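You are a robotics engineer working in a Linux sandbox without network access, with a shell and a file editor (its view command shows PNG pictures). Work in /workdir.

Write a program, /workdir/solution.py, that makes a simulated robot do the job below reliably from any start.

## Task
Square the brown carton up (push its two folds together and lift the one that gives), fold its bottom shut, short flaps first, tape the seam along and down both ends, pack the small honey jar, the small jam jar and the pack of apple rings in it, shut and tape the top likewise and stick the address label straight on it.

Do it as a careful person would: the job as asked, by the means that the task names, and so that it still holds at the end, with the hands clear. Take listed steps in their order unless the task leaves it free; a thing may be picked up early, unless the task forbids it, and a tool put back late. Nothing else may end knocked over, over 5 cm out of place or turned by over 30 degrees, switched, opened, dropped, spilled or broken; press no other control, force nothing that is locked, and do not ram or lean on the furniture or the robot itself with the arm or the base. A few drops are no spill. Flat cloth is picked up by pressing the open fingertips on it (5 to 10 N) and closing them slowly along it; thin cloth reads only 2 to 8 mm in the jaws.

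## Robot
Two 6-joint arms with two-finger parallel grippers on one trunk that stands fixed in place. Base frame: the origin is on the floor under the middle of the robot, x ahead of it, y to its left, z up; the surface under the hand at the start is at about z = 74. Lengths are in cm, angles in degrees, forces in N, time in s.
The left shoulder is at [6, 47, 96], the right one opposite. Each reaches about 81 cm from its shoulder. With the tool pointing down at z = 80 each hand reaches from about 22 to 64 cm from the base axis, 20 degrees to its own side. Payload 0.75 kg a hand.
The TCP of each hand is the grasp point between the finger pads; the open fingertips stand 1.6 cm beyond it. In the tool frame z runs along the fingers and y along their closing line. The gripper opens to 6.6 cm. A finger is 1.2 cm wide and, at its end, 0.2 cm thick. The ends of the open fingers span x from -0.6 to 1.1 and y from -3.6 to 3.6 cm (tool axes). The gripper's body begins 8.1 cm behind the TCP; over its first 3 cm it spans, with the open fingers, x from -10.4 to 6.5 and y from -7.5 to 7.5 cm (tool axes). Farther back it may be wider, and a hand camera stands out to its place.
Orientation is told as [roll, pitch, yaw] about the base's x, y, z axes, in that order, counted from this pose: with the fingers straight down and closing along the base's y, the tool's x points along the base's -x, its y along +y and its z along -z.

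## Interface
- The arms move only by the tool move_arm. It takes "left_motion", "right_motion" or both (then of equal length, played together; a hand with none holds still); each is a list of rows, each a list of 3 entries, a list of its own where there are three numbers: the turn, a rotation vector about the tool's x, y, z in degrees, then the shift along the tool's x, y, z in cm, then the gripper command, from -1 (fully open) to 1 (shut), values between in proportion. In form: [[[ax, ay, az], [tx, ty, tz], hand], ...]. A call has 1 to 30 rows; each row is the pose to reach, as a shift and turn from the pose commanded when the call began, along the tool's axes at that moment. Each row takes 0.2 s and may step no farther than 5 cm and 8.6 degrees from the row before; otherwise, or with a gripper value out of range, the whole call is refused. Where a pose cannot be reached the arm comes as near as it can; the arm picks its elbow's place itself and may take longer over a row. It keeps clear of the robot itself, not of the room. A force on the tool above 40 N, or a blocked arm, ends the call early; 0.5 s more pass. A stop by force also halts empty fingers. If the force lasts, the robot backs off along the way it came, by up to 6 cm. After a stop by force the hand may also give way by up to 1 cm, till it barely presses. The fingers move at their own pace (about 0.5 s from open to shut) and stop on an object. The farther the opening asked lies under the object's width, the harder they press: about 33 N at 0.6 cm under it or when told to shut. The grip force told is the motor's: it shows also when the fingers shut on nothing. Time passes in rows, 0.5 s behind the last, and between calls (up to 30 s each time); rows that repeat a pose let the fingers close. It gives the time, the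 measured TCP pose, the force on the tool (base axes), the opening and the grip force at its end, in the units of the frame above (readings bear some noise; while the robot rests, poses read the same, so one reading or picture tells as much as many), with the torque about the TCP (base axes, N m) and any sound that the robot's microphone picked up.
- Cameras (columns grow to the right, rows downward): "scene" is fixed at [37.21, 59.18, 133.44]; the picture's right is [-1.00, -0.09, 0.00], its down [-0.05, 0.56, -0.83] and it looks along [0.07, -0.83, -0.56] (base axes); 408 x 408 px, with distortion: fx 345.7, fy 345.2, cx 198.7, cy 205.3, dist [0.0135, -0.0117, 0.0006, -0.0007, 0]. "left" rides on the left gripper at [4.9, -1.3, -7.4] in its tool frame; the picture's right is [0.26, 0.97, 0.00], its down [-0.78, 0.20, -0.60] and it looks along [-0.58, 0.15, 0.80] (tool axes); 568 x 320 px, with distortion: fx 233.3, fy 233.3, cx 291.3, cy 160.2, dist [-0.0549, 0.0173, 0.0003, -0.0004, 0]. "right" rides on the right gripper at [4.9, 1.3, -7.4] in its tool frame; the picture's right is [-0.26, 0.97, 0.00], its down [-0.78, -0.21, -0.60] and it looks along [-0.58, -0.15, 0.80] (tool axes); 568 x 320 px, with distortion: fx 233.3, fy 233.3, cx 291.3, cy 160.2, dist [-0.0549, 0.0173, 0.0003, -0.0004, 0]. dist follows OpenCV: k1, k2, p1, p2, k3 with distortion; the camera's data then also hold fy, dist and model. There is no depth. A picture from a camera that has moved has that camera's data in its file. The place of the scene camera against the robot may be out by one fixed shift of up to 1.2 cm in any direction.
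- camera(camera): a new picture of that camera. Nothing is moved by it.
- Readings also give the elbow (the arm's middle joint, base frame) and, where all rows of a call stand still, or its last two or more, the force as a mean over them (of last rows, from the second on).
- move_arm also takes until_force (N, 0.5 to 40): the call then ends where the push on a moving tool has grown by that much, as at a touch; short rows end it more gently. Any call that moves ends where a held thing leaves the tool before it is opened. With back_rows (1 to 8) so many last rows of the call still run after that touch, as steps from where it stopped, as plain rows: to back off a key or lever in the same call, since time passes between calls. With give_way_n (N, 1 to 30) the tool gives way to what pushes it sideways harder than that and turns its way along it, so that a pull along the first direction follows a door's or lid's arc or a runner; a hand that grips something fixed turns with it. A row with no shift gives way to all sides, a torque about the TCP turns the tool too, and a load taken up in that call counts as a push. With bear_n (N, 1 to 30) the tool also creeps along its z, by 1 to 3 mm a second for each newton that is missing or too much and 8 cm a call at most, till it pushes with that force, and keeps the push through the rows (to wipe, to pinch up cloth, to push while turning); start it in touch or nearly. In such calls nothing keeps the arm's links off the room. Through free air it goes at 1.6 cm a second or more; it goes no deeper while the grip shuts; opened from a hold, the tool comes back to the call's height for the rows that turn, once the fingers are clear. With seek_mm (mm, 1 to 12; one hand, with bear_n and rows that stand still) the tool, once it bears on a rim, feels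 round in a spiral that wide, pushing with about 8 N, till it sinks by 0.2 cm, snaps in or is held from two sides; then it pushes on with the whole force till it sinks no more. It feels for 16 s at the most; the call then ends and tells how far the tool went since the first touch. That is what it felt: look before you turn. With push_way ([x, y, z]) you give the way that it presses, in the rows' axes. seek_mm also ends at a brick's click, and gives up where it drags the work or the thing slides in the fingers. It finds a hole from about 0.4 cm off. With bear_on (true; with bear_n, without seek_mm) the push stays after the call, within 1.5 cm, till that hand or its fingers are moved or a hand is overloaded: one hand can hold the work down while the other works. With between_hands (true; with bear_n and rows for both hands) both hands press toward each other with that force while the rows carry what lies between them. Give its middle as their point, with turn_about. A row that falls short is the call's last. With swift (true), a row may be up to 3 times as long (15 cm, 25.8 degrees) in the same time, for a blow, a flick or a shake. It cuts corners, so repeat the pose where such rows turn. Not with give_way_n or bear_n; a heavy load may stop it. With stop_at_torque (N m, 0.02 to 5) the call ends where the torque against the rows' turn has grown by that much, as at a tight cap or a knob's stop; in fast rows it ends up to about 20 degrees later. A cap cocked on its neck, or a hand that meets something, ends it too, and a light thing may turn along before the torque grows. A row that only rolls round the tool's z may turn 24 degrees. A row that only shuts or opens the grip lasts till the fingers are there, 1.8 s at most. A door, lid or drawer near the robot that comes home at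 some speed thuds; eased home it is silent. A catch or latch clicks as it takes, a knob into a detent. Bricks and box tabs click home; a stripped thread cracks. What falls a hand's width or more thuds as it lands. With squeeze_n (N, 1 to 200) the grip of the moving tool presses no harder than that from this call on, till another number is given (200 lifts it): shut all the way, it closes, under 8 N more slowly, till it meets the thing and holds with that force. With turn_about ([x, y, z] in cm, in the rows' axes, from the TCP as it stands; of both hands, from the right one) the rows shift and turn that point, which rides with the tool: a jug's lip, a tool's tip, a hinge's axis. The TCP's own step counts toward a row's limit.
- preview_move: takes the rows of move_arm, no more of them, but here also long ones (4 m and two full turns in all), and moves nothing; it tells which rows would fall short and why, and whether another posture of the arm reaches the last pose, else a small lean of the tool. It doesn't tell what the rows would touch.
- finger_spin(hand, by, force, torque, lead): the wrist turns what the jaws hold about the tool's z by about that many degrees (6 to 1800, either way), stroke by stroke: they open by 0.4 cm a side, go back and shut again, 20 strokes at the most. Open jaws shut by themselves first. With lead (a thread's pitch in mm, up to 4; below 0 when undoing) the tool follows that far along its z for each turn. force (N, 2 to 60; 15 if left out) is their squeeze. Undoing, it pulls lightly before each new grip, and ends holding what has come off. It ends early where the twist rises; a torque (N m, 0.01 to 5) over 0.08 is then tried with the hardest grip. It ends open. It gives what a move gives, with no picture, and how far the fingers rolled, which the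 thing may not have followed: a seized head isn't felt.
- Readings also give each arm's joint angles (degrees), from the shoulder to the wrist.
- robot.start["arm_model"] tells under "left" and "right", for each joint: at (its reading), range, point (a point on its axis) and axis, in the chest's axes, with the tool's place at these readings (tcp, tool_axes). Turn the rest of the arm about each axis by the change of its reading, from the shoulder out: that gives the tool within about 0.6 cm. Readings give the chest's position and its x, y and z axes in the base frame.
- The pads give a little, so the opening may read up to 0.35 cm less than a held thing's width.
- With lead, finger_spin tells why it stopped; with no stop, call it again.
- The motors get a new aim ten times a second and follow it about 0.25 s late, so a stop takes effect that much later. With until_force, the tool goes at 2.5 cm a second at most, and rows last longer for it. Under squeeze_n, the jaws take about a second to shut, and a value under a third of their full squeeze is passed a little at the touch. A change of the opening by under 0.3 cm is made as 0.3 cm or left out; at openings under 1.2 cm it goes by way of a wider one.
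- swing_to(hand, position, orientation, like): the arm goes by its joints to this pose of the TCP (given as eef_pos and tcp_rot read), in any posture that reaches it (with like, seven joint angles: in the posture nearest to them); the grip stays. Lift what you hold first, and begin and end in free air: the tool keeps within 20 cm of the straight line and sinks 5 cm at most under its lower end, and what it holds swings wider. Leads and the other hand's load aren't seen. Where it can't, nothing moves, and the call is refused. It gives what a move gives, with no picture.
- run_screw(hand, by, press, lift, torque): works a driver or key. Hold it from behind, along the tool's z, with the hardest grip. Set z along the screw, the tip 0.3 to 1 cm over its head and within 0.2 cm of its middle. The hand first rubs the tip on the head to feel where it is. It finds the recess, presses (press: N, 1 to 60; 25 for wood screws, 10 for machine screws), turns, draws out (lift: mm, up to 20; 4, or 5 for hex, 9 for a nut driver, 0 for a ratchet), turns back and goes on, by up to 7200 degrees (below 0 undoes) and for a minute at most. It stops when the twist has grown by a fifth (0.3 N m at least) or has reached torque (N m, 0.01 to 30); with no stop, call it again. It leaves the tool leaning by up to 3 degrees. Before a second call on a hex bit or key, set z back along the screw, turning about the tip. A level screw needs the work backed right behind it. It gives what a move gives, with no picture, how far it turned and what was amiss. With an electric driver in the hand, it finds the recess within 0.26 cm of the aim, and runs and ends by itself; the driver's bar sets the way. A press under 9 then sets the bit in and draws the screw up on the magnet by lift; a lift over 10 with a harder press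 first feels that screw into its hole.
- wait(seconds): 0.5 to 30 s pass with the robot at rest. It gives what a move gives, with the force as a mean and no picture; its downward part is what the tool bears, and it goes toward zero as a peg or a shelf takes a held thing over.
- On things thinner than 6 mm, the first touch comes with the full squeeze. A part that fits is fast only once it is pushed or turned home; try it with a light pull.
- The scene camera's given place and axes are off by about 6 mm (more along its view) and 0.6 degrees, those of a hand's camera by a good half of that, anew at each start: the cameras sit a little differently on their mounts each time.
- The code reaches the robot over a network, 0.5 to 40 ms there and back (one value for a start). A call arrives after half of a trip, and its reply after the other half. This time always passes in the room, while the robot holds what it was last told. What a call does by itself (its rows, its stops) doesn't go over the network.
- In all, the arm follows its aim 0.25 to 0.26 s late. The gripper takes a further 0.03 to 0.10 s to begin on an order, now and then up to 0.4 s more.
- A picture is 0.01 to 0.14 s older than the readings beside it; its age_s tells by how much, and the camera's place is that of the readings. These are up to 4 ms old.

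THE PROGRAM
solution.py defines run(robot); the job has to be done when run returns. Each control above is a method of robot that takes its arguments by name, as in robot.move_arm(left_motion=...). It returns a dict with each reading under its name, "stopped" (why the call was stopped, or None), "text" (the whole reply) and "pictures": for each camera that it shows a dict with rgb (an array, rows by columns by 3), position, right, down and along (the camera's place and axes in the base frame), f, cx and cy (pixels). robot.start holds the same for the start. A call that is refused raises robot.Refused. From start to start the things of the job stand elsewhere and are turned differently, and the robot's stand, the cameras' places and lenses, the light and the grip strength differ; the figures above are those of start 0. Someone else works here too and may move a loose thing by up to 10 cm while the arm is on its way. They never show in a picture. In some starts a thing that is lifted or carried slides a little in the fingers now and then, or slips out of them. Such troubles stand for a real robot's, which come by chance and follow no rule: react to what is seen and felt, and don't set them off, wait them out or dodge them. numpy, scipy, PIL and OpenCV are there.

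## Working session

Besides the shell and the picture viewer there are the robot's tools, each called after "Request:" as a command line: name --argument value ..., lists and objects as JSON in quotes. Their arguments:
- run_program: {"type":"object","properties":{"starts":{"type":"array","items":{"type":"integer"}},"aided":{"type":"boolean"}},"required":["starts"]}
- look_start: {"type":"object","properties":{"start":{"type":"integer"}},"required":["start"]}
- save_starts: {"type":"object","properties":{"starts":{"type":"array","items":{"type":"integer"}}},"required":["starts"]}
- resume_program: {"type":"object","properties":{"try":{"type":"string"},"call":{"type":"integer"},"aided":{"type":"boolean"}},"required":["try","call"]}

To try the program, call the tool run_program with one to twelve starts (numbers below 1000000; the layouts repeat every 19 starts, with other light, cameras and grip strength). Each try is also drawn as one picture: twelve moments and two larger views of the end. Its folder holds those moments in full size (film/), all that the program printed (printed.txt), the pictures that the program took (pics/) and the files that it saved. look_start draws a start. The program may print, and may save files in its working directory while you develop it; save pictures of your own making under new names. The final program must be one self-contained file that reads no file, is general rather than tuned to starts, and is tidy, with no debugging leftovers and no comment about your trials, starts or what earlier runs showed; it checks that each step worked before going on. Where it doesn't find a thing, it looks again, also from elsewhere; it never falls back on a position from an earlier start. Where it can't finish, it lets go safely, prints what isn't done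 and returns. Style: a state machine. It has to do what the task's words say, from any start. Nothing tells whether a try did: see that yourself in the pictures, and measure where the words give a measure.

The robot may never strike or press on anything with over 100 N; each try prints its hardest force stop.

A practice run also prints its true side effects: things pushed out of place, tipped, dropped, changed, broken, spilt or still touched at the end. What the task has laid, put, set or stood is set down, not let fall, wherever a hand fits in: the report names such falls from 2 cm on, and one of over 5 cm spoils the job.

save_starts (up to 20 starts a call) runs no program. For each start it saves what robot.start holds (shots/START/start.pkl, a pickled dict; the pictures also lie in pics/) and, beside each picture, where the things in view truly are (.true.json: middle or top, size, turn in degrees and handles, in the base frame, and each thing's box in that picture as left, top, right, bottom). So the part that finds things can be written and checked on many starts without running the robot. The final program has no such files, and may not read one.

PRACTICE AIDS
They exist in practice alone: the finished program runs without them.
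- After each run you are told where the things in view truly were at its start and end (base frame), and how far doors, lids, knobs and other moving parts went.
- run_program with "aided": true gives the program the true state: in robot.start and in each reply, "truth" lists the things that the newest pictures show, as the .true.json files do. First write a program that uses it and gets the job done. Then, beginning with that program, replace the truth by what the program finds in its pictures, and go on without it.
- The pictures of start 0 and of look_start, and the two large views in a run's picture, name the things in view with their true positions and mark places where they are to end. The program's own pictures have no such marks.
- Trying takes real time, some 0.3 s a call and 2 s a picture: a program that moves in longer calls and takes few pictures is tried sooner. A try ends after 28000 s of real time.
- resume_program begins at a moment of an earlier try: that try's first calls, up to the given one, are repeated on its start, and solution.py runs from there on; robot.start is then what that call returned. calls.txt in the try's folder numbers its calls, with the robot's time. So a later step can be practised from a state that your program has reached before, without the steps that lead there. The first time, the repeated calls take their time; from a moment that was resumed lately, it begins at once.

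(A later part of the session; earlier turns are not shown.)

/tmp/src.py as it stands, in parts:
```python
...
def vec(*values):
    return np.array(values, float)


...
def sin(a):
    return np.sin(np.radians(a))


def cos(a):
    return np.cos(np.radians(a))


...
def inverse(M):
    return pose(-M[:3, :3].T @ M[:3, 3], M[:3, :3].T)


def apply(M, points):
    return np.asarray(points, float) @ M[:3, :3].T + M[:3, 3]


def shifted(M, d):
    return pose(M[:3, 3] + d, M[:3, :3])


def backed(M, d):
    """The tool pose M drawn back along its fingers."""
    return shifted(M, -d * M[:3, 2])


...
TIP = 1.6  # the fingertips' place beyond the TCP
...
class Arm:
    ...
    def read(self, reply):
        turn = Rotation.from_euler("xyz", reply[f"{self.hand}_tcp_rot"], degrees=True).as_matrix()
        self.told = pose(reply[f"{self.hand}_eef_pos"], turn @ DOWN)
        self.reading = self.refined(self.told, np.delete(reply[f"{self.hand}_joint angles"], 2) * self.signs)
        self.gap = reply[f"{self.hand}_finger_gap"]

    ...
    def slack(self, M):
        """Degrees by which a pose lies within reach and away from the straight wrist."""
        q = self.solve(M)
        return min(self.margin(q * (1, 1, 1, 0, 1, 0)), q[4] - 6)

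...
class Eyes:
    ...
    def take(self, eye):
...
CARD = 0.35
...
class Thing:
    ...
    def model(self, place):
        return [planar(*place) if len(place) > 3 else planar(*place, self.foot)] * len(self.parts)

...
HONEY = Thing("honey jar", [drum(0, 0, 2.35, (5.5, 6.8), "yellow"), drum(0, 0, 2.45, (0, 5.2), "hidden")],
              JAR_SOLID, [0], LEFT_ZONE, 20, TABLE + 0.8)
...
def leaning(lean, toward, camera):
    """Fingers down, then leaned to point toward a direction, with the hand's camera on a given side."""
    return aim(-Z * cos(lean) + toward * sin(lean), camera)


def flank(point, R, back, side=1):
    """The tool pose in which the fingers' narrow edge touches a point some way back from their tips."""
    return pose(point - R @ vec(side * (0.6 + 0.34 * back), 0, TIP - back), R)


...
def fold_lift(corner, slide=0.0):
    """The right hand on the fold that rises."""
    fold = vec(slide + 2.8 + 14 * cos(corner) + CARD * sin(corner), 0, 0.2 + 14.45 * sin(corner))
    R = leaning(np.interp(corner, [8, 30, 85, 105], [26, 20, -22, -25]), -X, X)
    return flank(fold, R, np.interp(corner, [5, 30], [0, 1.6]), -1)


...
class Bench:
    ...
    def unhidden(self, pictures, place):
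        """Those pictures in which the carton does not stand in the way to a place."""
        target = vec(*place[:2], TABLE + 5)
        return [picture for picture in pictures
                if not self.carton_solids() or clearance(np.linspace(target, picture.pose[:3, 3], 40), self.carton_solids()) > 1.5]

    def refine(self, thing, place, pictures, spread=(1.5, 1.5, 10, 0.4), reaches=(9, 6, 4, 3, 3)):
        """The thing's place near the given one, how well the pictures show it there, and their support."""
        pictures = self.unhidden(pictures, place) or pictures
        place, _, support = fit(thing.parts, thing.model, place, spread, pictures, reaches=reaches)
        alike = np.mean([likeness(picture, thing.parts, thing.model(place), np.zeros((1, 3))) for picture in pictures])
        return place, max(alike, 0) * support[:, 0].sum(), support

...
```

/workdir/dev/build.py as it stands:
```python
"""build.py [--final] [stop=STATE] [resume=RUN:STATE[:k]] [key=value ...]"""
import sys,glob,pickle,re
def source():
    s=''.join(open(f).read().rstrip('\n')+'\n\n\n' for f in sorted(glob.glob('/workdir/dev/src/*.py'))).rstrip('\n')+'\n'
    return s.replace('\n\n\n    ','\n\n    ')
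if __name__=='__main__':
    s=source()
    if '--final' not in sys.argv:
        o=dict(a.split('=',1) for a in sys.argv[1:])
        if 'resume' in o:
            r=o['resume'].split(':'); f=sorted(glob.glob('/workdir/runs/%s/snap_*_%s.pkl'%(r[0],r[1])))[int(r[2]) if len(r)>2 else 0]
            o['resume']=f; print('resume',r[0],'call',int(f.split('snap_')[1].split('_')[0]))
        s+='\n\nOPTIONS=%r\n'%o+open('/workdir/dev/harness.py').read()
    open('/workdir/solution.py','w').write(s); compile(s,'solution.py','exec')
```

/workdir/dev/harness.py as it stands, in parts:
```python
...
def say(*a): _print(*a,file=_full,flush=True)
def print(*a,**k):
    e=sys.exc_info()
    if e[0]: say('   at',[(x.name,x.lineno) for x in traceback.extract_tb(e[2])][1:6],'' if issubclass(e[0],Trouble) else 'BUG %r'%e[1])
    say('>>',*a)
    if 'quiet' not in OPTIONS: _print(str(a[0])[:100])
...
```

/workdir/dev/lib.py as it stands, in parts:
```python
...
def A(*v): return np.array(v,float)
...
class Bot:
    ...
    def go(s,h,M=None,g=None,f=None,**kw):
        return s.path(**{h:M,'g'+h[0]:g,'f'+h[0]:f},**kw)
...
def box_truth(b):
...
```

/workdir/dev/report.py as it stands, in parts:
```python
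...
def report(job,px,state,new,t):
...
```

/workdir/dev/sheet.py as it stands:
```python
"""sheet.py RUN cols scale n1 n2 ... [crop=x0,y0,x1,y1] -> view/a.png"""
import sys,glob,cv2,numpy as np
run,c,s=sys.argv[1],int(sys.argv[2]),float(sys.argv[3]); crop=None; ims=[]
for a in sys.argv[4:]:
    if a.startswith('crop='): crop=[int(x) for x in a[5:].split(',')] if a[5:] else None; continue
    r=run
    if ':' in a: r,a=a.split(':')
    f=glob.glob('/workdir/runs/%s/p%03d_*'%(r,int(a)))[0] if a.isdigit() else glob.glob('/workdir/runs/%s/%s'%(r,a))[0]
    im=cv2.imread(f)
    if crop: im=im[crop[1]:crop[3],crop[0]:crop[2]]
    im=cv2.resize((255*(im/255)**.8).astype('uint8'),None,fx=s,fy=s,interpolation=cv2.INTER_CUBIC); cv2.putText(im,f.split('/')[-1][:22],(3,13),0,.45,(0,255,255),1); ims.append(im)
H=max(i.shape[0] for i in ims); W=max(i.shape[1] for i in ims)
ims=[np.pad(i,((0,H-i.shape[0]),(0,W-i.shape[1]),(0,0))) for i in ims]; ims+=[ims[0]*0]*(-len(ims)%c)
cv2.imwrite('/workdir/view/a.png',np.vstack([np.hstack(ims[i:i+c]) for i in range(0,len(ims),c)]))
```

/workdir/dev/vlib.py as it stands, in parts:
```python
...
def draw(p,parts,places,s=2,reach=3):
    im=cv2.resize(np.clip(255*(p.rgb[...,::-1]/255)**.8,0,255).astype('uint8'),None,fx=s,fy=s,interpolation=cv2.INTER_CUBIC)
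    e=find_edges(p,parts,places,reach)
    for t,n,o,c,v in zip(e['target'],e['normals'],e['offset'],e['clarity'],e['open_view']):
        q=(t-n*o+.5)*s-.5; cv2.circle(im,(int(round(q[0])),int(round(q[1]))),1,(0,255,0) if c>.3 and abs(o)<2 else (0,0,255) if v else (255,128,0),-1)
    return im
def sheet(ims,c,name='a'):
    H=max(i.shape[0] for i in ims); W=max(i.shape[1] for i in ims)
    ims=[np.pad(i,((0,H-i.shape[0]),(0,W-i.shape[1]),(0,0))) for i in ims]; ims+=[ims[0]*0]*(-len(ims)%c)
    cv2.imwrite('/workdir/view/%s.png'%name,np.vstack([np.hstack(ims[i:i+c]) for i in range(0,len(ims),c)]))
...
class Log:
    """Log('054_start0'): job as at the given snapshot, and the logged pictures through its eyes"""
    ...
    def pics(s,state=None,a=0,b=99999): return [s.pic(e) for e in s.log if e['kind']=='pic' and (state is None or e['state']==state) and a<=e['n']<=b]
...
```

View /workdir/view/a.png

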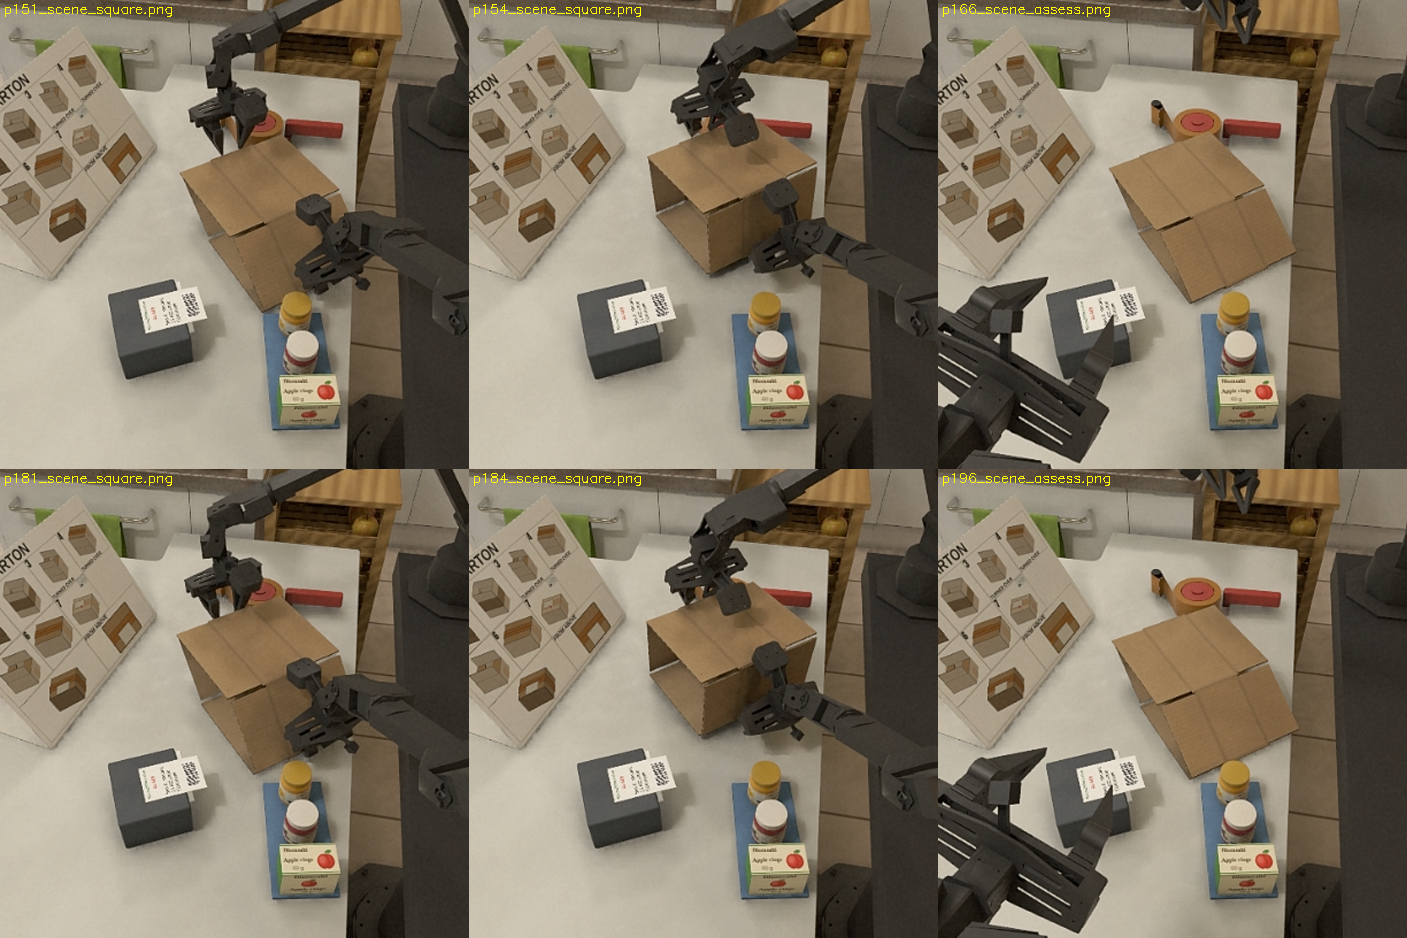

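```bash
cd /workdir; cat > /tmp/a.py <<'E'
exec(open('/workdir/dev/vlib.py').read())
for d in sorted(glob.glob('/workdir/runs/069_start*')):
    fs=sorted(glob.glob(d+'/snap_*.pkl'))
    for i,f in enumerate(fs):
        if f.endswith('_overbend.pkl'):
            s=pickle.load(open(f,'rb')); t=pickle.load(open(fs[i+2],'rb')); c=s['job']['carton']; e=t['job']['carton']
            u=vec(cos(c[2]),sin(c[2]))
            g=Log(d.split('/')[-1],'overbend',len([x for x in fs[:i] if x.endswith('_overbend.pkl')])); A=g.job.arms
            C=A['right'].goal@inverse(fold_lift(85)); sl=[]
            for lean in(-25,-35,-45,-55):
                def fl(corner):
                    fold=vec(2.8+14*cos(corner)+CARD*sin(corner),0,0.2+14.45*sin(corner)); return flank(fold,leaning(lean,-X,X),1.6,-1)
                sl.append([round(A['right'].slack(C@fl(k))) for k in(88,110,139)])
            T=inverse(g.job.frame)@A['right'].tool; Lf=inverse(g.job.frame)@A['left'].tool
            print(d[-7:],c,'slid %.1f'%((e[:2]-c[:2])@u),'corner %.0f'%e[3],'rtip',apply(T,Z*TIP),'rlean %.0f'%np.degrees(np.arcsin(T[0,2])),'ltip',apply(Lf,Z*TIP),'llean %.0f'%np.degrees(np.arcsin(Lf[0,2])),sl)
E
python3 /tmp/a.py
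```

```text
start17 [ 45.72 -26.54 -54.88  85.  ] slid 2.4 corner 91 rtip [ 5.92 -0.1  14.18] rlean 22 ltip [-17.62  -0.37   0.62] llean 41 [[45, 45, 39], [44, 43, 36], [42, 40, 33], [39, 36, 29]]
start19 [ 52.47 -20.67 -73.6   85.  ] slid 2.9 corner 91 rtip [ 5.74  0.17 14.04] rlean 22 ltip [-17.98   0.73   0.51] llean 41 [[24, 18, 5], [20, 13, -11], [16, 4, -16], [11, -10, -21]]
start20 [ 47.58 -24.13 -48.72  85.  ] slid -6.1 corner 32 rtip [ 4.85  0.4  14.34] rlean 22 ltip [-17.21  -0.4    1.65] llean 42 [[41, 41, 37], [40, 40, 34], [39, 37, 31], [36, 34, 27]]
start20 [ 49.1  -25.35 -49.03  85.  ] slid -9.5 corner 32 rtip [ 4.57  0.29 13.36] rlean 21 ltip [-17.14  -0.16   1.81] llean 42 [[40, 40, 36], [40, 39, 34], [38, 37, 31], [35, 34, 27]]
start20 [ 50.71 -27.26 -50.7   85.  ] slid -22.5 corner 31 rtip [ 4.58 -0.27 12.3 ] rlean 21 ltip [-17.63  -0.22   0.52] llean 41 [[39, 40, 36], [39, 38, 34], [37, 36, 31], [35, 33, 27]]
start20 [ 37.37  -9.16 -60.5   85.  ] slid -0.5 corner 91 rtip [ 5.51 -0.22 13.12] rlean 22 ltip [-16.57  -0.11   1.66] llean 43 [[34, 28, 17], [30, 23, 10], [25, 17, 0], [20, 11, -13]]
start21 [ 44.77 -27.29 -48.22  85.  ] slid 1.4 corner 91 rtip [ 5.67  0.33 14.35] rlean 22 ltip [-17.41  -0.77   1.78] llean 42 [[48, 48, 44], [47, 46, 41], [45, 44, 38], [42, 41, 34]]
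start22 [ 49.83 -22.57 -47.77  85.  ] slid 2.6 corner 91 rtip [ 5.87  0.04 14.08] rlean 22 ltip [-17.51  -0.14   0.62] llean 41 [[37, 37, 33], [36, 36, 31], [35, 33, 28], [32, 31, 24]]
start23 [ 50.07 -28.73 -58.25  85.  ] slid 1.1 corner 91 rtip [ 5.19  0.12 14.31] rlean 22 ltip [-16.93   0.23   1.67] llean 42 [[42, 41, 37], [41, 40, 34], [39, 37, 31], [36, 34, 27]]
start28 [ 44.58 -27.32 -50.95  85.  ] slid 2.3 corner 92 rtip [ 5.74 -0.04 14.2 ] rlean 22 ltip [-17.69  -0.6    0.53] llean 41 [[48, 48, 43], [47, 46, 40], [45, 43, 37], [42, 40, 32]]
start29 [ 51.62 -21.27 -81.85  85.  ] slid 2.7 corner 92 rtip [ 5.67  0.23 13.92] rlean 22 ltip [-18.67   1.51   0.7 ] llean 41 [[26, 19, -3], [22, 12, -14], [16, -5, -21], [10, -12, -27]]
start30 [ 49.16 -17.94 -71.84  85.  ] slid 2.9 corner 91 rtip [ 6.05  0.18 14.09] rlean 22 ltip [-17.82   0.9    0.72] llean 41 [[27, 22, 10], [24, 17, -3], [19, 11, -13], [14, 3, -18]]
start35 [ 46.51 -27.16 -44.32  85.  ] slid 2.2 corner 92 rtip [ 5.91 -0.05 14.1 ] rlean 22 ltip [-17.84  -0.68   0.57] llean 41 [[47, 48, 44], [46, 46, 42], [45, 44, 39], [42, 41, 35]]
_start6 [ 51.98 -21.86 -72.9   85.  ] slid 2.7 corner 91 rtip [ 5.37  0.09 14.  ] rlean 22 ltip [-18.2    0.96   0.63] llean 41 [[28, 23, 14], [25, 19, 7], [21, 14, -9], [17, 8, -14]]
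```

```bash
cd /workdir; cat dev/build.py | head -50; cat dev/report.py | head -70; cat > dev/x_over.py <<'E'
def experiment(job,px):
    s=job
    def see(tag):
        p=s.eyes.take('scene'); B,th=L.box_truth(px); F=inverse(s.frame)
        say(tag,'true u %.1f corner %.0f'%(apply(F,B[:3,3])[0],th),'rtip',apply(F@s.arms['right'].tool,Z*TIP),'ltip',apply(F@s.arms['left'].tool,Z*TIP))
    C, M = s.arms["right"].goal @ inverse(fold_lift(85)), s.arms["left"].goal
    u = C[:3, 0]; see('start')
    s.rig.go("right", C @ fold_lift(88), -3 * u - 8 * Z, step=0.5, insist=True); see('88')
    s.rig.go("left", [backed(M, 3)], 0, insist=True); see('left3')
    s.rig.go("left", [shifted(backed(M, 4), 12 * Z), shifted(backed(M, 8), 22 * Z)], 0, insist=True); see('leftgone')
    for c in (96,105,120,132,139):
        s.rig.go("right", [C @ fold_lift(c)], -2 * u - 8 * Z, step=0.5, insist=True); see(c)
E
grep -n "def box_truth" -A14 dev/lib.py
```

```text
"""build.py [--final] [stop=STATE] [resume=RUN:STATE[:k]] [key=value ...]"""
import sys,glob,pickle,re
def source():
    s=''.join(open(f).read().rstrip('\n')+'\n\n\n' for f in sorted(glob.glob('/workdir/dev/src/*.py'))).rstrip('\n')+'\n'
    return s.replace('\n\n\n    ','\n\n    ')
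if __name__=='__main__':
    s=source()
    if '--final' not in sys.argv:
        o=dict(a.split('=',1) for a in sys.argv[1:])
        if 'resume' in o:
            r=o['resume'].split(':'); f=sorted(glob.glob('/workdir/runs/%s/snap_*_%s.pkl'%(r[0],r[1])))[int(r[2]) if len(r)>2 else 0]
            o['resume']=f; print('resume',r[0],'call',int(f.split('snap_')[1].split('_')[0]))
        s+='\n\nOPTIONS=%r\n'%o+open('/workdir/dev/harness.py').read()
    open('/workdir/solution.py','w').write(s); compile(s,'solution.py','exec')
TRUE={'tape gun':'red tape gun','honey jar':'small honey jar','jam jar':'small jam jar','pack of apple rings':'pack of apple rings','board':'farm goods board','label feeder':'address label'}
def tb(tr): return L.box_truth(type('T',(),dict(truth=list(tr.values()) if isinstance(tr,dict) else tr)))
def f1(v): return '('+' '.join('%.1f'%x for x in v)+')'
def f0(v): return '('+' '.join('%.0f'%x for x in v)+')'
def true_box(job,tr):
    """true carton in my frame: B, corner, flaps dict"""
    tr=list(tr.values()) if isinstance(tr,dict) else tr
    B,th=tb(tr)
    if B is None: return None,th,{}
    return job.dev_T@B,th,{t['name'][13:-5]:t['now'] for t in tr if t['name'].endswith('flap')}
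def true_standing(job,tr,yaw):
    B,th,fl=true_box(job,tr)
    if B is None: return None
    up=B[2,1]>0; u=B[:3,0]*np.sign(cos(heading(B[:3,0])-yaw)); w=np.cross(Z,u); side='top' if up else 'bottom'
    names=[{(2,1):'back',(2,-1):'front',(0,1):'right',(0,-1):'left'}[(int(abs(d@B[:3,:3]).argmax()),int(np.sign((d@B[:3,:3])[abs(d@B[:3,:3]).argmax()])))] for d in(w,u,-w,-u)]
    return np.r_[B[:2,3],heading(u),B[2,3]+4.8,th if up else 180-th,[fl.get(n+' '+side,np.nan) for n in names]],np.degrees(np.arccos(min(abs(B[2,1]),1)))
def restore(job,snap):
    vars(job).update(snap['job']); vars(job.eyes).update(snap['eyes'])
    if 'visits' in snap: job.visits.update(snap['visits']); job.good=next((t for t in GOODS if t.name==snap['good']),None); job.holds={h:Hold(*v) for h,v in snap['holds'].items()}
    else: job.carton=job.before=job.flat if job.box is None else job.box
    for h,a in job.arms.items(): vars(a).update(snap['arms'][h])
def box_line(job,tr):
    if job.lying:
        B,th,_=true_box(job,tr)
        if B is None: return ''
        c=B[:3,3]-B[:3,0]*(7*cos(th)-7); t=vec(c[0],c[1],heading(B[:3,0]),th); e=job.carton-t
        return ' true%s%s'%(f1(t),' ERR%s'%f1(e) if np.any(abs(e)>(.5,.5,1.5,3)) else '')
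    t=true_standing(job,tr,job.carton[2])
    if t is None: return ''
    t,tilt=t; e=job.carton-t
    return ' true%s%s%s%s'%(f1(t[:3]),f0(t[4:]),' TILT%.0f'%tilt if tilt>3 else '',' ERR%s%s'%(f1(e[:4]),f0(e[4:])) if np.any(abs(e)>(.5,.5,1.5,.6,3,12,12,12,12)) else '')
def thing_err(job,n,t):
    p=job.places[n]; return vec(*(p[:2]-apply(job.dev_T,t['centre'])[:2]),0 if 'jar' in n else wrap(p[2]-t['yaw']-heading(job.dev_T[:,0]),180))
def report(job,px,state,new,t):
    s='%d %.0fm %s>%s'%(px.n,t/60,state,new)
    if px.seen and job.carton is not None:
        if state=='survey':
            B,_=tb(px.seen); job.dev_T=planar(*job.carton[:3])@inverse(planar(B[0,3],B[1,3],heading(B[:3,0]))); s+=' off%s'%f1(job.carton[:3]-(B[0,3],B[1,3],heading(B[:3,0])))
        if state=='take_stock':
            for n in job.places:
                if TRUE[n] in px.seen:
                    e=thing_err(job,n,px.seen[TRUE[n]])
                    if abs(e*(1,1,.2)).max()>.5: s+=' ERR %s%s'%(n.split()[0],f1(e))
        if state=='check_label' and 'address label' in px.fresh:
            t=px.fresh['address label']; s+=' label%s yaw%.1f'%(f1(apply(inverse(job.frame@LABEL_SPOT)@job.dev_T,t['centre'])),wrap(t['yaw']+heading(job.dev_T[:,0])-job.carton[2]+90,180))
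    if state=='assess' and job.lost: s+=' LOST '+','.join(n.split()[0] for n in job.lost)
    if state=='tape': s+=' '+px.heard; px.heard=''
    if state in('check_tape','check_label') and job.pictures:
        cv2.imwrite('tape_%d.png'%px.n,np.hstack([unrolled(p,job.frame,9) for p in job.pictures]))
        if state=='check_tape': s+=' '+f0(100*job.tape_seen())
    say(s+''.join(px.notes)); px.notes.clear()
def hook_job(job,px):
    """prints the error of each carton measurement"""
    px.notes=[]; f=type(job).find_carton
    def g(self,*a,**k):
        try: return f(self,*a,**k)
        finally:
            if px.seen and hasattr(job,'dev_T'):
                try: px.notes.append(box_line(job,px.fresh))
                except Exception as e: px.notes.append(repr(e))
    type(job).find_carton=g
    ff=type(job).fit_carton
    def h(self,guess):
        r=ff(self,guess)
        if sys._getframe(1).f_code.co_name=='confirm_carton':
            fo,op=r[2].sum(0); d=(r[0]-self.carton)[:4]
            if fo<.65*op or op<60 or abs(d/(1,1,4,6)).max()>.7: px.notes.append(' cf%d/%d%s'%(fo,op,f1(d)))
        return r
    type(job).fit_carton=h
def unrolled(p,F,k=12):
227:def box_truth(b):
228-    tr=cstate(b,pr=False); th=[tr[k]['now'] for k in('left wall','right wall') if k in tr]+[180-tr[k]['now'] for k in('back wall',) if k in tr]
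229-    th=th[0] if th else 90; W=walls(th); a=[];p=[]
230-    for n,t in tr.items():
231-        w=n.split()
232-        if n=='': a.append(W['front'][:3,3]); p.append(t['centre'])
233-        elif n.endswith('wall'): a.append(W[w[0]][:3,3]); p.append(t['centre'])
234-        elif n.endswith('flap'):
235-            sg=1 if w[1]=='top' else -1; h=4.8 if w[0] in('front','back') else 4.42; f=np.radians(t['now'])
236-            a+=[ap(W[w[0]],[0,sg*(h+3.58*np.cos(f)),3.58*np.sin(f)]),ap(W[w[0]],[0,sg*h,0])]; p+=[t['centre'],t['pivot']]
237-    if len(a)<4: return None,th
238-    return kabsch(a,p),th
239-def bshow(b,tag=''):
240-    B,th=box_truth(b); tr=cstate(b,pr=False)
241-    s=' '.join('%s%s=%.0f'%(n[0].upper(),n.split()[1][0],t['now']) for n,t in sorted(tr.items(),key=lambda x:x[0].split()[1:]+x[0].split()[:1]) if n.endswith('flap'))
```

```bash
cd /workdir; sed -i 's/    def see(tag):/    def see(tag):/; s/        say(tag,/        print(tag,/' dev/x_over.py; sed -i 's/print(tag,/say(tag,/' dev/x_over.py; python3 dev/build.py quiet=1 resume=069_start20:overbend:0 exp=dev/x_over.py
```

```text
resume 069_start20 call 154
```

Request:
resume_program --try "069_start20" --call 154 --aided true

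```text
start 20: the program ran to its end; ended at 211 s after 17 calls; force stops 1, the hardest at 48 N; side effects: parcel right is still touched; parcel back is still touched; picture: runs/073_start20/film.png
truly, at the start (base frame, cm): brown carton middle [49.2, -13.9, 74.2], turned -112.0 degrees; small honey jar middle [34.6, 4.4, 78.2], turned -168.0 degrees; brown carton inside top [45.3, -12.3, 81.3], turned -112.0 degrees; small jam jar middle [33.1, 11.5, 78.2], turned -168.0 degrees; pack of apple rings middle [31.5, 18.7, 78.3], turned -168.0 degrees; address label middle [53.9, 9.0, 81.5], turned -63.0 degrees; brown carton back bottom flap middle [36.2, -23.7, 75.1], turned to 0.0 degrees (shut 90.0, open 0.0); farm goods board middle [33.1, 11.5, 74.4], turned -168.0 degrees; brown carton front bottom flap middle [41.5, -10.7, 74.2], turned to 0.0 degrees (shut 90.0, open 0.0); brown carton back wall middle [43.9, -26.8, 75.1], turned to 178.0 degrees (shut 90.0, open 0.0); brown carton left bottom flap middle [43.0, -8.1, 74.8], turned to 0.0 degrees (shut 90.0, open 0.0); brown carton left wall middle [50.4, -11.1, 74.8], turned to 2.0 degrees (shut 90.0, open 0.0); brown carton back top flap middle [51.7, -30.0, 75.1], turned to 0.0 degrees (shut 90.0, open 0.0); brown carton front top flap middle [57.0, -17.0, 74.2], turned to 0.0 degrees (shut 90.0, open 0.0); brown carton left top flap middle [57.8, -14.1, 74.8], turned to 0.0 degrees (shut 90.0, open 0.0); label feeder middle [57.0, 10.6, 77.7], turned -63.0 degrees
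truly, at the end (base frame, cm): small honey jar middle [34.6, 4.4, 78.2], turned -168.0 degrees; brown carton inside top [40.9, -22.5, 81.3], turned -48.0 degrees; small jam jar middle [33.1, 11.5, 78.2], turned -168.0 degrees; pack of apple rings middle [31.5, 18.7, 78.3], turned -168.0 degrees; address label middle [53.9, 9.0, 81.5], turned -63.0 degrees; brown carton right wall middle [47.4, -23.6, 79.4], turned to 135.0 degrees (shut 90.0, open 0.0); brown carton back wall middle [37.4, -12.3, 84.4], turned to 45.0 degrees (shut 90.0, open 0.0); brown carton right bottom flap middle [41.5, -28.9, 79.4], turned to -0.0 degrees (shut 90.0, open 0.0); brown carton right top flap middle [53.4, -18.2, 79.4], turned to -0.0 degrees (shut 90.0, open 0.0); brown carton back bottom flap middle [31.1, -17.9, 84.4], turned to 0.0 degrees (shut 90.0, open 0.0); brown carton back top flap middle [43.6, -6.7, 84.4], turned to 0.0 degrees (shut 90.0, open 0.0); brown carton front bottom flap middle [37.8, -25.3, 74.2], turned to 0.2 degrees (shut 90.0, open 0.0); brown carton front top flap middle [50.2, -14.1, 74.2], turned to 0.1 degrees (shut 90.0, open 0.0); brown carton left wall middle [33.9, -8.5, 79.2], turned to 135.0 degrees (shut 90.0, open 0.0); brown carton left bottom flap middle [28.0, -13.8, 79.2], turned to 0.0 degrees (shut 90.0, open 0.0); brown carton left top flap middle [39.9, -3.2, 79.2], turned to 0.0 degrees (shut 90.0, open 0.0)
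truly, parts that move: brown carton back bottom flap turns from 90 (shut) to 0 (open) degrees: 0 at the start, 0 to 0 on the way, 0 at the end; brown carton front bottom flap turns from 90 (shut) to 0 (open) degrees: 0 at the start, 0 to 0.2 on the way, 0.2 at the end; brown carton back wall turns from 90 (shut) to 0 (open) degrees: 178 at the start, 45 to 178 on the way, 45 at the end; brown carton left bottom flap turns from 90 (shut) to 0 (open) degrees: 0 at the start, 0 to 0 on the way, 0 at the end; brown carton left wall turns from 90 (shut) to 0 (open) degrees: 2 at the start, 2 to 135 on the way, 135 at the end; brown carton back top flap turns from 90 (shut) to 0 (open) degrees: 0 at the start, 0 to 0 on the way, 0 at the end; brown carton front top flap turns from 90 (shut) to 0 (open) degrees: 0 at the start, 0 to 0.1 on the way, 0.1 at the end; brown carton left top flap turns from 90 (shut) to 0 (open) degrees: 0 at the start, 0 to 0 on the way, 0 at the end
```

```bash
cd /workdir; cat runs/073_start20/full.txt; python3 dev/sheet.py 073_start20 4 1.3 crop=130,50,400,300 $(ls runs/073_start20/p*_scene*.png | sed 's/.*\/p\([0-9]*\)_.*/\1/')
```

```text
start true u -5.8 corner 89 rtip [ 4.9  0.4 14.3] ltip [-17.2  -0.4   1.7]
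88 true u -6.1 corner 92 rtip [ 4.3  0.3 14.4] ltip [-17.2  -0.4   1.7]
left3 true u -6.3 corner 86 rtip [ 4.1  0.3 14.4] ltip [-19.2  -0.5   3.5]
leftgone true u -6.3 corner 86 rtip [ 4.1  0.2 14.4] ltip [-22.9  -0.1  29.3]
96 true u -7.2 corner 94 rtip [ 2.4  0.2 14.4] ltip [-22.9  -0.2  29.4]
105 true u -8.4 corner 104 rtip [ 0.   0.2 14. ] ltip [-22.9  -0.2  29.5]
120 true u -9.7 corner 124 rtip [-3.7  0.2 12. ] ltip [-22.9  -0.2  29.6]
132 true u -10.5 corner 135 rtip [-5.6  0.1 10.4] ltip [-22.8  -0.2  29.7]
139 true u -10.7 corner 135 rtip [-5.7  0.2 10.4] ltip [-22.9  -0.2  29.8]
```

```bash
cd /workdir; for s in 17 19 20 21 22 23 28 29 30 35 6; do echo "== $s: $(grep -h '!!' runs/069_start$s/full.txt | cut -c5-125 | sed 's/the arm was blocked.*/blocked/; s/, approached as far as the arm can//' | head -12 | tr '\n' ';')"; done; for s in 6 23 35; do python3 dev/brief.py 069 $s | sed 's/moved [^|]*| //g' | cut -c1-3800; done
```

```text
== 17: 
== 19: 
== 20:  152 square:1573 row 12 (left hand):  at 48 N; 182 square:1573 row 16 (left hand):  at 40 N; 186 overbend:1583 row 10 (left hand): blocked; 263 square:1573 left hand out of reach: row 26 (row 26: the arm would meet the robot's; 264 square:1573 left hand out of reach: row 1 (row 1: the arm would meet the robot's b; 265 square:1573 left hand out of reach: row 1 (row 1: the arm would meet the robot's b; 266 square:1573 left hand out of reach: row 1 (row 1: the arm would meet the robot's b;
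== 21:  166 square:1573 row 16 (left hand):  at 44 N; 382 turn_over:1849 row 8 (left hand): blocked; 424 swing_to refused it found no way there; nothing moved;
== 22:  339 turn_over:1849 row 7 (left hand): blocked; 340 turn_over:1849 row 5 (left hand): blocked;
== 23:  275 square:1573 row 10 (left hand):  at 45 N; 491 turn_over:1848 row 7 (left hand):  at 40 N; 493 turn_over:1849 row 6 (left hand): blocked; 494 turn_over:1849 row 5 (left hand): blocked;
== 28: 
== 29:  436 turn_over:1849 row 8 (left hand): blocked;
== 30:  363 turn_over:1849 row 8 (left hand): blocked; 364 turn_over:1849 row 6 (left hand): blocked;
== 35:  402 turn_over:1849 row 7 (left hand): blocked; 403 turn_over:1849 row 6 (left hand): blocked;
== 6:  351 turn_over:1849 row 7 (left hand): blocked; 352 turn_over:1849 row 6 (left hand): blocked; 730 swing_to refused it found no way there; nothing moved;
== 6 (L6) 38m 68 survey off(-0.6 -0.0 -0.5) | take_stock | 108(43.7 -16.0 -98.2 2.0) | align | 123(49.6 -14.2 -73.0 2.0) | align | 135 square cf167/174(-0.2 0.5 0.1 -9.3) cf151/170(0.3 0.3 -1.1 -5.0) | overbend | 150(52.7 -24.4 -72.9 91.3) | stand_up | 174(38.5 -16.4 -50.2)(97 0 -0 0 0) | fold_short | 194(37.8 -16.0 -52.6)(92 -2 56 0 0) | fold_short | 214(38.2 -16.4 -52.5)(93 -2 55 0 56) | fold_far_long | 239(38.6 -18.2 -54.9)(89 47 86 0 87) | fold_near_long | 256(38.8 -18.3 -54.5)(90 47 86 47 86) | 266 press_shut true(38.8 -18.2 -54.7)(90 90 90 90 90) | take_gun | 297 tape ..r.r...rrr....rrrrr.rr..r.r.s.. | return_gun | 318 check_tape (76 73 69 65 65 69 62 66 64 67 67 64 36 31) true(38.8 -18.2 -55.2)(90 90 90 90 90) | 323 LOST tape(38.8 -18.2 -55.2)(90 90 90 90 90) | take_stock | 344(38.8 -18.2 -55.2)(90 90 90 90 90) | !! 351 turn_over:1849 row 7 (left hand): the arm was blocked (hand on something outside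); the commanded pose is now the measured one | !! 352 turn_over:1849 row 6 (left hand): the arm was blocked (hand on something outside); the commanded pose is now the measured one | 361 turn_over cf48/53(-0.0 -0.2 0.8 -0.1) | 366(38.8 -19.2 -128.7)(90 -1 -0 0 0) | turn_round | 384(38.2 -16.8 -49.9)(90 -1 -0 -0 0) | hand_over | 404(38.2 -16.8 -49.9)(90 -1 -0 -0 0) | @put_in:1962/pick:1903 | >> put_in: the honey jar had to be looked for anew | put_in | 433(38.2 -16.8 -49.9)(90 -1 -0 -0 0) | @put_in:1962/pick:1903 | >>same | put_in | 459(38.2 -16.8 -49.9)(90 -1 -0 -0 0) | @put_in:1962/pick:1903 | >>same | put_in | 486(38.2 -16.8 -49.9)(90 -1 -0 -0 0) | @put_in:1962/pick:1903 | >>same | put_in | 513(38.2 -16.8 -49.9)(90 -1 -0 -0 0) | @put_in:1962/pick:1903 | >>same | put_in | 539(38.2 -16.8 -49.9)(90 -1 -0 -0 0) | put_in | 564(38.2 -16.8 -49.9)(90 -1 -0 -0 0) | hand_over | 583(38.2 -16.8 -49.9)(90 -1 -0 -0 0) | put_in | 608(38.2 -16.8 -49.9)(90 1 -0 -0 0) | hand_over | 626(38.2 -16.8 -49.9)(90 1 -0 -0 0) | put_in | 651(38.2 -16.8 -49.9)(90 1 -0 -0 0) | fold_short | 670(38.2 -16.8 -49.7)(90 1 56 -0 0) ERR(0.1 -0.0 -0.3 0.1)(-0 1 -15 -1 -1) | fold_short | 689(38.2 -16.9 -49.6)(90 1 56 -0 55) ERR(0.1 -0.0 -0.2 0.0)(-1 1 -18 -0 0) | fold_far_long | 712(38.8 -17.5 -49.0)(90 47 86 -0 87) | fold_near_long | 729(38.8 -17.5 -49.0)(90 46 87 47 87) | !! 730 swing_to refused it found no way there; nothing 742 press_shut true(38.8 -17.6 -49.2)(90 90 90 90 90) | take_gun | 773 tape ..r.r...rrr....rrrr.rr..r.rsr.s.. | return_gun | 794 check_tape (45 54 70 69 69 67 68 68 63 63 60 61 35 36) true(38.9 -17.4 -48.4)(90 90 90 90 90) | 799(38.9 -17.4 -48.4)(90 90 90 90 90) | take_label | 845 stick_label true(38.9 -17.4 -48.4)(90 90 90 90 90) | >> Done. The label lies 0 degrees off the seam's direction.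 | 850 check_label label(-0.1 -0.2 -0.2) yaw1.0 true(38.9 -17.5 -48.2)(90 90 90 90 90)
== 23 (L4) 45m 77 survey off(-0.2 0.0 0.1) | take_stock | 118 LOST label(46.9 -12.6 -80.3 2.0) | take_stock | 142 LOST label(46.9 -12.6 -80.3 2.0) | take_stock | 165 LOST label(46.9 -12.6 -80.3 2.0) | take_stock | 188(46.9 -12.6 -80.3 2.0) | align | clear_gun | 206(46.9 -12.6 -80.3 2.0) | align | 221(43.6 -18.7 -60.1 2.0) | align | 235(43.6 -18.7 -59.9 2.0) | align | 249(43.3 -18.8 -59.5 2.0) | align | 263(43.8 -18.5 -58.3 2.0) | align | !! 275 square:1573 row 10 (left hand):  at 45 N | 277 square cf51/42(0.1 -0.1 0.9 -1.4) cf114/103(-0.3 0.2 -0.2 -9.0) cf88/125(0.1 -0.1 -2.9 0.1) | overbend | 292(50.6 -29.5 -58.4 91.0) | stand_up | 315(37.6 -14.4 -49.6)(106 0 -0 0 0) | fold_short | 335(37.2 -14.0 -59.0)(92 -2 59 0 0) | turn_round | 353(39.1 -16.1 -50.1)(93 -1 58 -0 0) | fold_short | 372(39.8 -16.7 -50.1)(92 -1 58 -0 58) | fold_far_long | 394(40.4 -17.9 -52.3)(90 47 86 -0 87) | fold_near_long | 413(40.5 -17.9 -52.1)(90 47 86 48 86) | 424 press_shut true(40.6 -17.6 -51.8)(90 90 90 90 90) | take_gun | 456 tape ..r.r...rrrr....rrr.rr..r.rr..s. | return_gun | 479 check_tape (38 52 64 66 63 62 60 62 60 55 57 62 32 34) true(40.5 -17.7 -52.4)(90 90 90 90 90) | 484(40.5 -17.7 -52.4)(90 90 90 90 90) | !! 491 turn_over:1848 row 7 (left hand):  at 40 N | !! 493 turn_over:1849 row 6 (left hand): the arm was blocked (hand on something outside); the commanded pose is now the measured one | !! 494 turn_over:1849 row 5 (left hand): the arm was blocked (hand on something outside); the commanded pose is now the measured one | 504 turn_over cf50/54(-0.0 -0.0 -0.0 0.1) | 509(37.6 -20.1 -142.1)(90 -0 1 1 0) | turn_round | 527(37.8 -16.8 -50.1)(90 -0 1 -1 0) | hand_over | 547(37.8 -16.8 -50.1)(90 -0 1 -1 0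) | @put_in:1962/pick:1905 | >> put_in: the right hand, open by 2.08 cm, does not hold the honey jar | put_in | 560 LOST honey | take_stock | 582(37.8 -16.8 -50.1)(90 -0 1 -1 0) | hand_over | 600(37.8 -16.8 -50.1)(90 -0 1 -1 0) | put_in | 625(37.8 -16.8 -50.1)(90 -0 1 -1 0) | hand_over | 645(37.8 -16.8 -50.1)(90 -0 1 -1 0) | put_in | 670(37.8 -16.8 -50.1)(90 0 1 -1 0) | hand_over | 688(37.8 -16.8 -50.1)(90 0 1 -1 0) | put_in | 713(37.8 -16.8 -50.1)(90 0 1 -1 0) | fold_short | 731(37.7 -16.9 -50.6)(90 0 58 -1 0) | fold_short | 750(37.7 -16.9 -50.6)(90 0 58 -1 57) | fold_far_long | 772(38.1 -17.6 -50.9)(90 47 86 -1 87) | fold_near_long | 791(38.1 -17.6 -50.9)(90 47 87 47 86) | 802 press_shut true(38.1 -17.6 -51.1)(90 90 90 90 90) | take_gun | 834 tape ..r.rr...rrrr....rrr.rr..r.rrsr.r.s. | return_gun | >> check_tape: the tape is incomplete | 857 check_tape (4 9 69 64 61 63 60 61 62 58 60 55 27 24) true(38.2 -17.6 -50.8)(90 90 90 90 90) | 862(38.2 -17.6 -50.8)(90 90 90 90 90) | 873 press_shut true(38.5 -17.8 -51.2)(90 90 90 90 90) | take_gun | 905 tape ..r.r...rrrr....rrr.rr..r.rrsr.s.. | return_gun | 928 check_tape (5 13 65 66 60 58 59 59 59 58 56 56 28 24) true(38.6 -17.7 -50.8)(90 90 90 90 90) | 933(38.6 -17.7 -50.8)(90 90 90 90 90) | take_label | 981 stick_label true(38.6 -17.7 -50.8)(90 90 90 90 90) | >> Done. The label lies 2 degrees off the seam's direction. | 986 check_label label(-0.1 0.0 -0.1) yaw1.7 true(38.6 -17.7 -50.7)(90 90 90 90 90)
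== 35 (L16) 37m 76 survey off(0.2 0.4 0.5) | take_stock | 115(45.7 -23.7 -90.3 2.0) | align | 129(43.8 -24.8 -62.3 2.0) | align | 143(43.1 -24.9 -61.6 2.0) | align | 157(43.7 -24.7 -55.6 2.0) | align | 171(43.6 -24.4 -44.6 2.0) | align | 185 square cf119/134(-0.3 0.1 0.2 -6.3) cf127/119(-0.2 -0.2 3.1 -5.6) | overbend | 200(47.8 -28.8 -44.0 91.2) | stand_up | 223(35.7 -18.2 -45.7)(105 0 -0 0 0) | fold_short | 244(35.6 -17.8 -55.7)(92 -1 59 0 0) | turn_round | 264(36.9 -19.9 -45.2)(92 -1 59 -0 0) | fold_short | 283(37.1 -20.0 -45.3)(92 -1 59 -0 60) | fold_far_long | 308(37.9 -20.9 -47.2)(91 47 87 -0 86) | fold_near_long | 325(38.1 -20.8 -47.2)(90 47 86 48 87) | 336 press_shut true(38.1 -20.7 -47.0)(90 90 90 90 90) | take_gun | 367 tape ..r.r...rrrr....rrrr.rr..r.r..s. | return_gun | 389 check_tape (52 53 60 59 57 57 58 57 57 58 55 54 38 35) true(38.1 -20.8 -47.1)(90 90 90 90 90) | 394(38.1 -20.7 -47.1)(90 90 90 90 90) | !! 402 turn_over:1849 row 7 (left hand): the arm was blocked (hand on something outside); the commanded pose is now the measured one | !! 403 turn_over:1849 row 6 (left hand): the arm was blocked (hand on something outside); the commanded pose is now the measured one | turn_over | 418(38.2 -20.3 -146.1)(90 -0 -0 1 0) | turn_round | 436(36.8 -18.8 -45.6)(90 -0 -0 -0 0) | hand_over | 455(36.8 -18.8 -45.5)(90 -0 -0 -0 0) | @put_in:1962/pick:1903 | >> put_in: the honey jar had to be looked for anew | put_in | 483(36.8 -18.8 -45.5)(90 -0 -0 -0 0) | @put_in:1962/pick:1903 | >>same | put_in | 511(36.8 -18.8 -45.5)(90 -0 -0 -0 0) | @put_in:1962/pick:1903 | >>same | put_in | 537(36.8 -18.8 -45.5)(90 -0 -0 -0 0) | put_in | 562(36.8 -18.8 -45.6)(90 -0 -0 -0 0) | put_in | 588(36.8 -18.8 -45.6)(90 2 -0 -0 0) | hand_over | 607(36.8 -18.8 -45.6)(90 2 -0 -0 0) | put_in | 632(36.8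 -18.8 -45.6)(90 2 -0 -0 0) | fold_short | 651(36.8 -18.8 -45.6)(90 2 58 -0 0) | fold_short | 669(36.8 -18.8 -45.3)(90 2 58 -0 57) | fold_far_long | 693(37.5 -19.5 -45.2)(90 46 86 -0 87) | fold_near_long | 710(37.5 -19.5 -45.2)(90 46 87 48 87) | 721 press_shut true(37.5 -19.5 -45.2)(90 90 90 90 90) | take_gun | 752 tape ..r.r...rrr....rrrr.rr..r.rrsr..s. | return_gun | 773 check_tape (27 35 61 59 58 57 56 57 56 56 55 56 28 24) true(37.5 -19.4 -44.8)(90 90 90 90 90) | 778(37.5 -19.4 -44.8)(90 90 90 90 90) | take_label | 825 stick_label true(37.5 -19.4 -44.8)(90 90 90 90 90) | >> Done. The label lies 0 degrees off the seam's direction. | 830 check_label label(-0.2 -0.0 -0.1) yaw-0.6 true(37.5 -19.5 -45.0)(90 90 90 90 90)
```

```bash
cd /workdir; cat > /tmp/a.py <<'E'
exec(open('/workdir/dev/vlib.py').read()); exec(open('/workdir/dev/report.py').read())
ims=[]
for run in('069_start6','069_start29','069_start35','069_start23'):
    g=Log(run,'put_in',0); n=g.snap['n']; job=g.job
    P=g.pics('put_in',n,n+12)[:2]; before=job.places[HONEY.name]; tr={t['name']:t for p in P for t in p.truth}
    place,q,sup=job.refine(HONEY,before,P,(1,1,5,.1),(14,9,6,4,3))
    print(run,n,before,place,q,sup.tolist(),'true',apply(job.dev_T,tr['small honey jar']['centre']),len(job.unhidden(P,before)))
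    ims.append(draw(P[1],HONEY.parts,HONEY.model(place),1.2))
sheet(ims,2)
E
python3 /tmp/a.py
```

```text
069_start6 404 [32.5  2.5  0.  74. ] [32.36  2.07  0.17 73.98] 23.34307432471514 [[28, 28], [11, 18]] true [32.53  2.27 77.4 ] 2
069_start29 488 [31.   2.5  0.  74. ] [30.83  2.53  0.12 74.  ] 2.912834066336816 [[0, 0], [11, 18]] true [30.54  2.39 77.4 ] 2
069_start35 455 [46. -5.  0. 74.] [45.84 -4.99 -0.01 73.98] 17.73395025094409 [[27, 20], [8, 20]] true [45.74 -5.08 77.4 ] 2
069_start23 547 [34.  1.  0. 74.] [34.07  0.9   0.05 73.99] 18.778660236822002 [[21, 21]] true [33.99  0.99 77.4 ] 1
```

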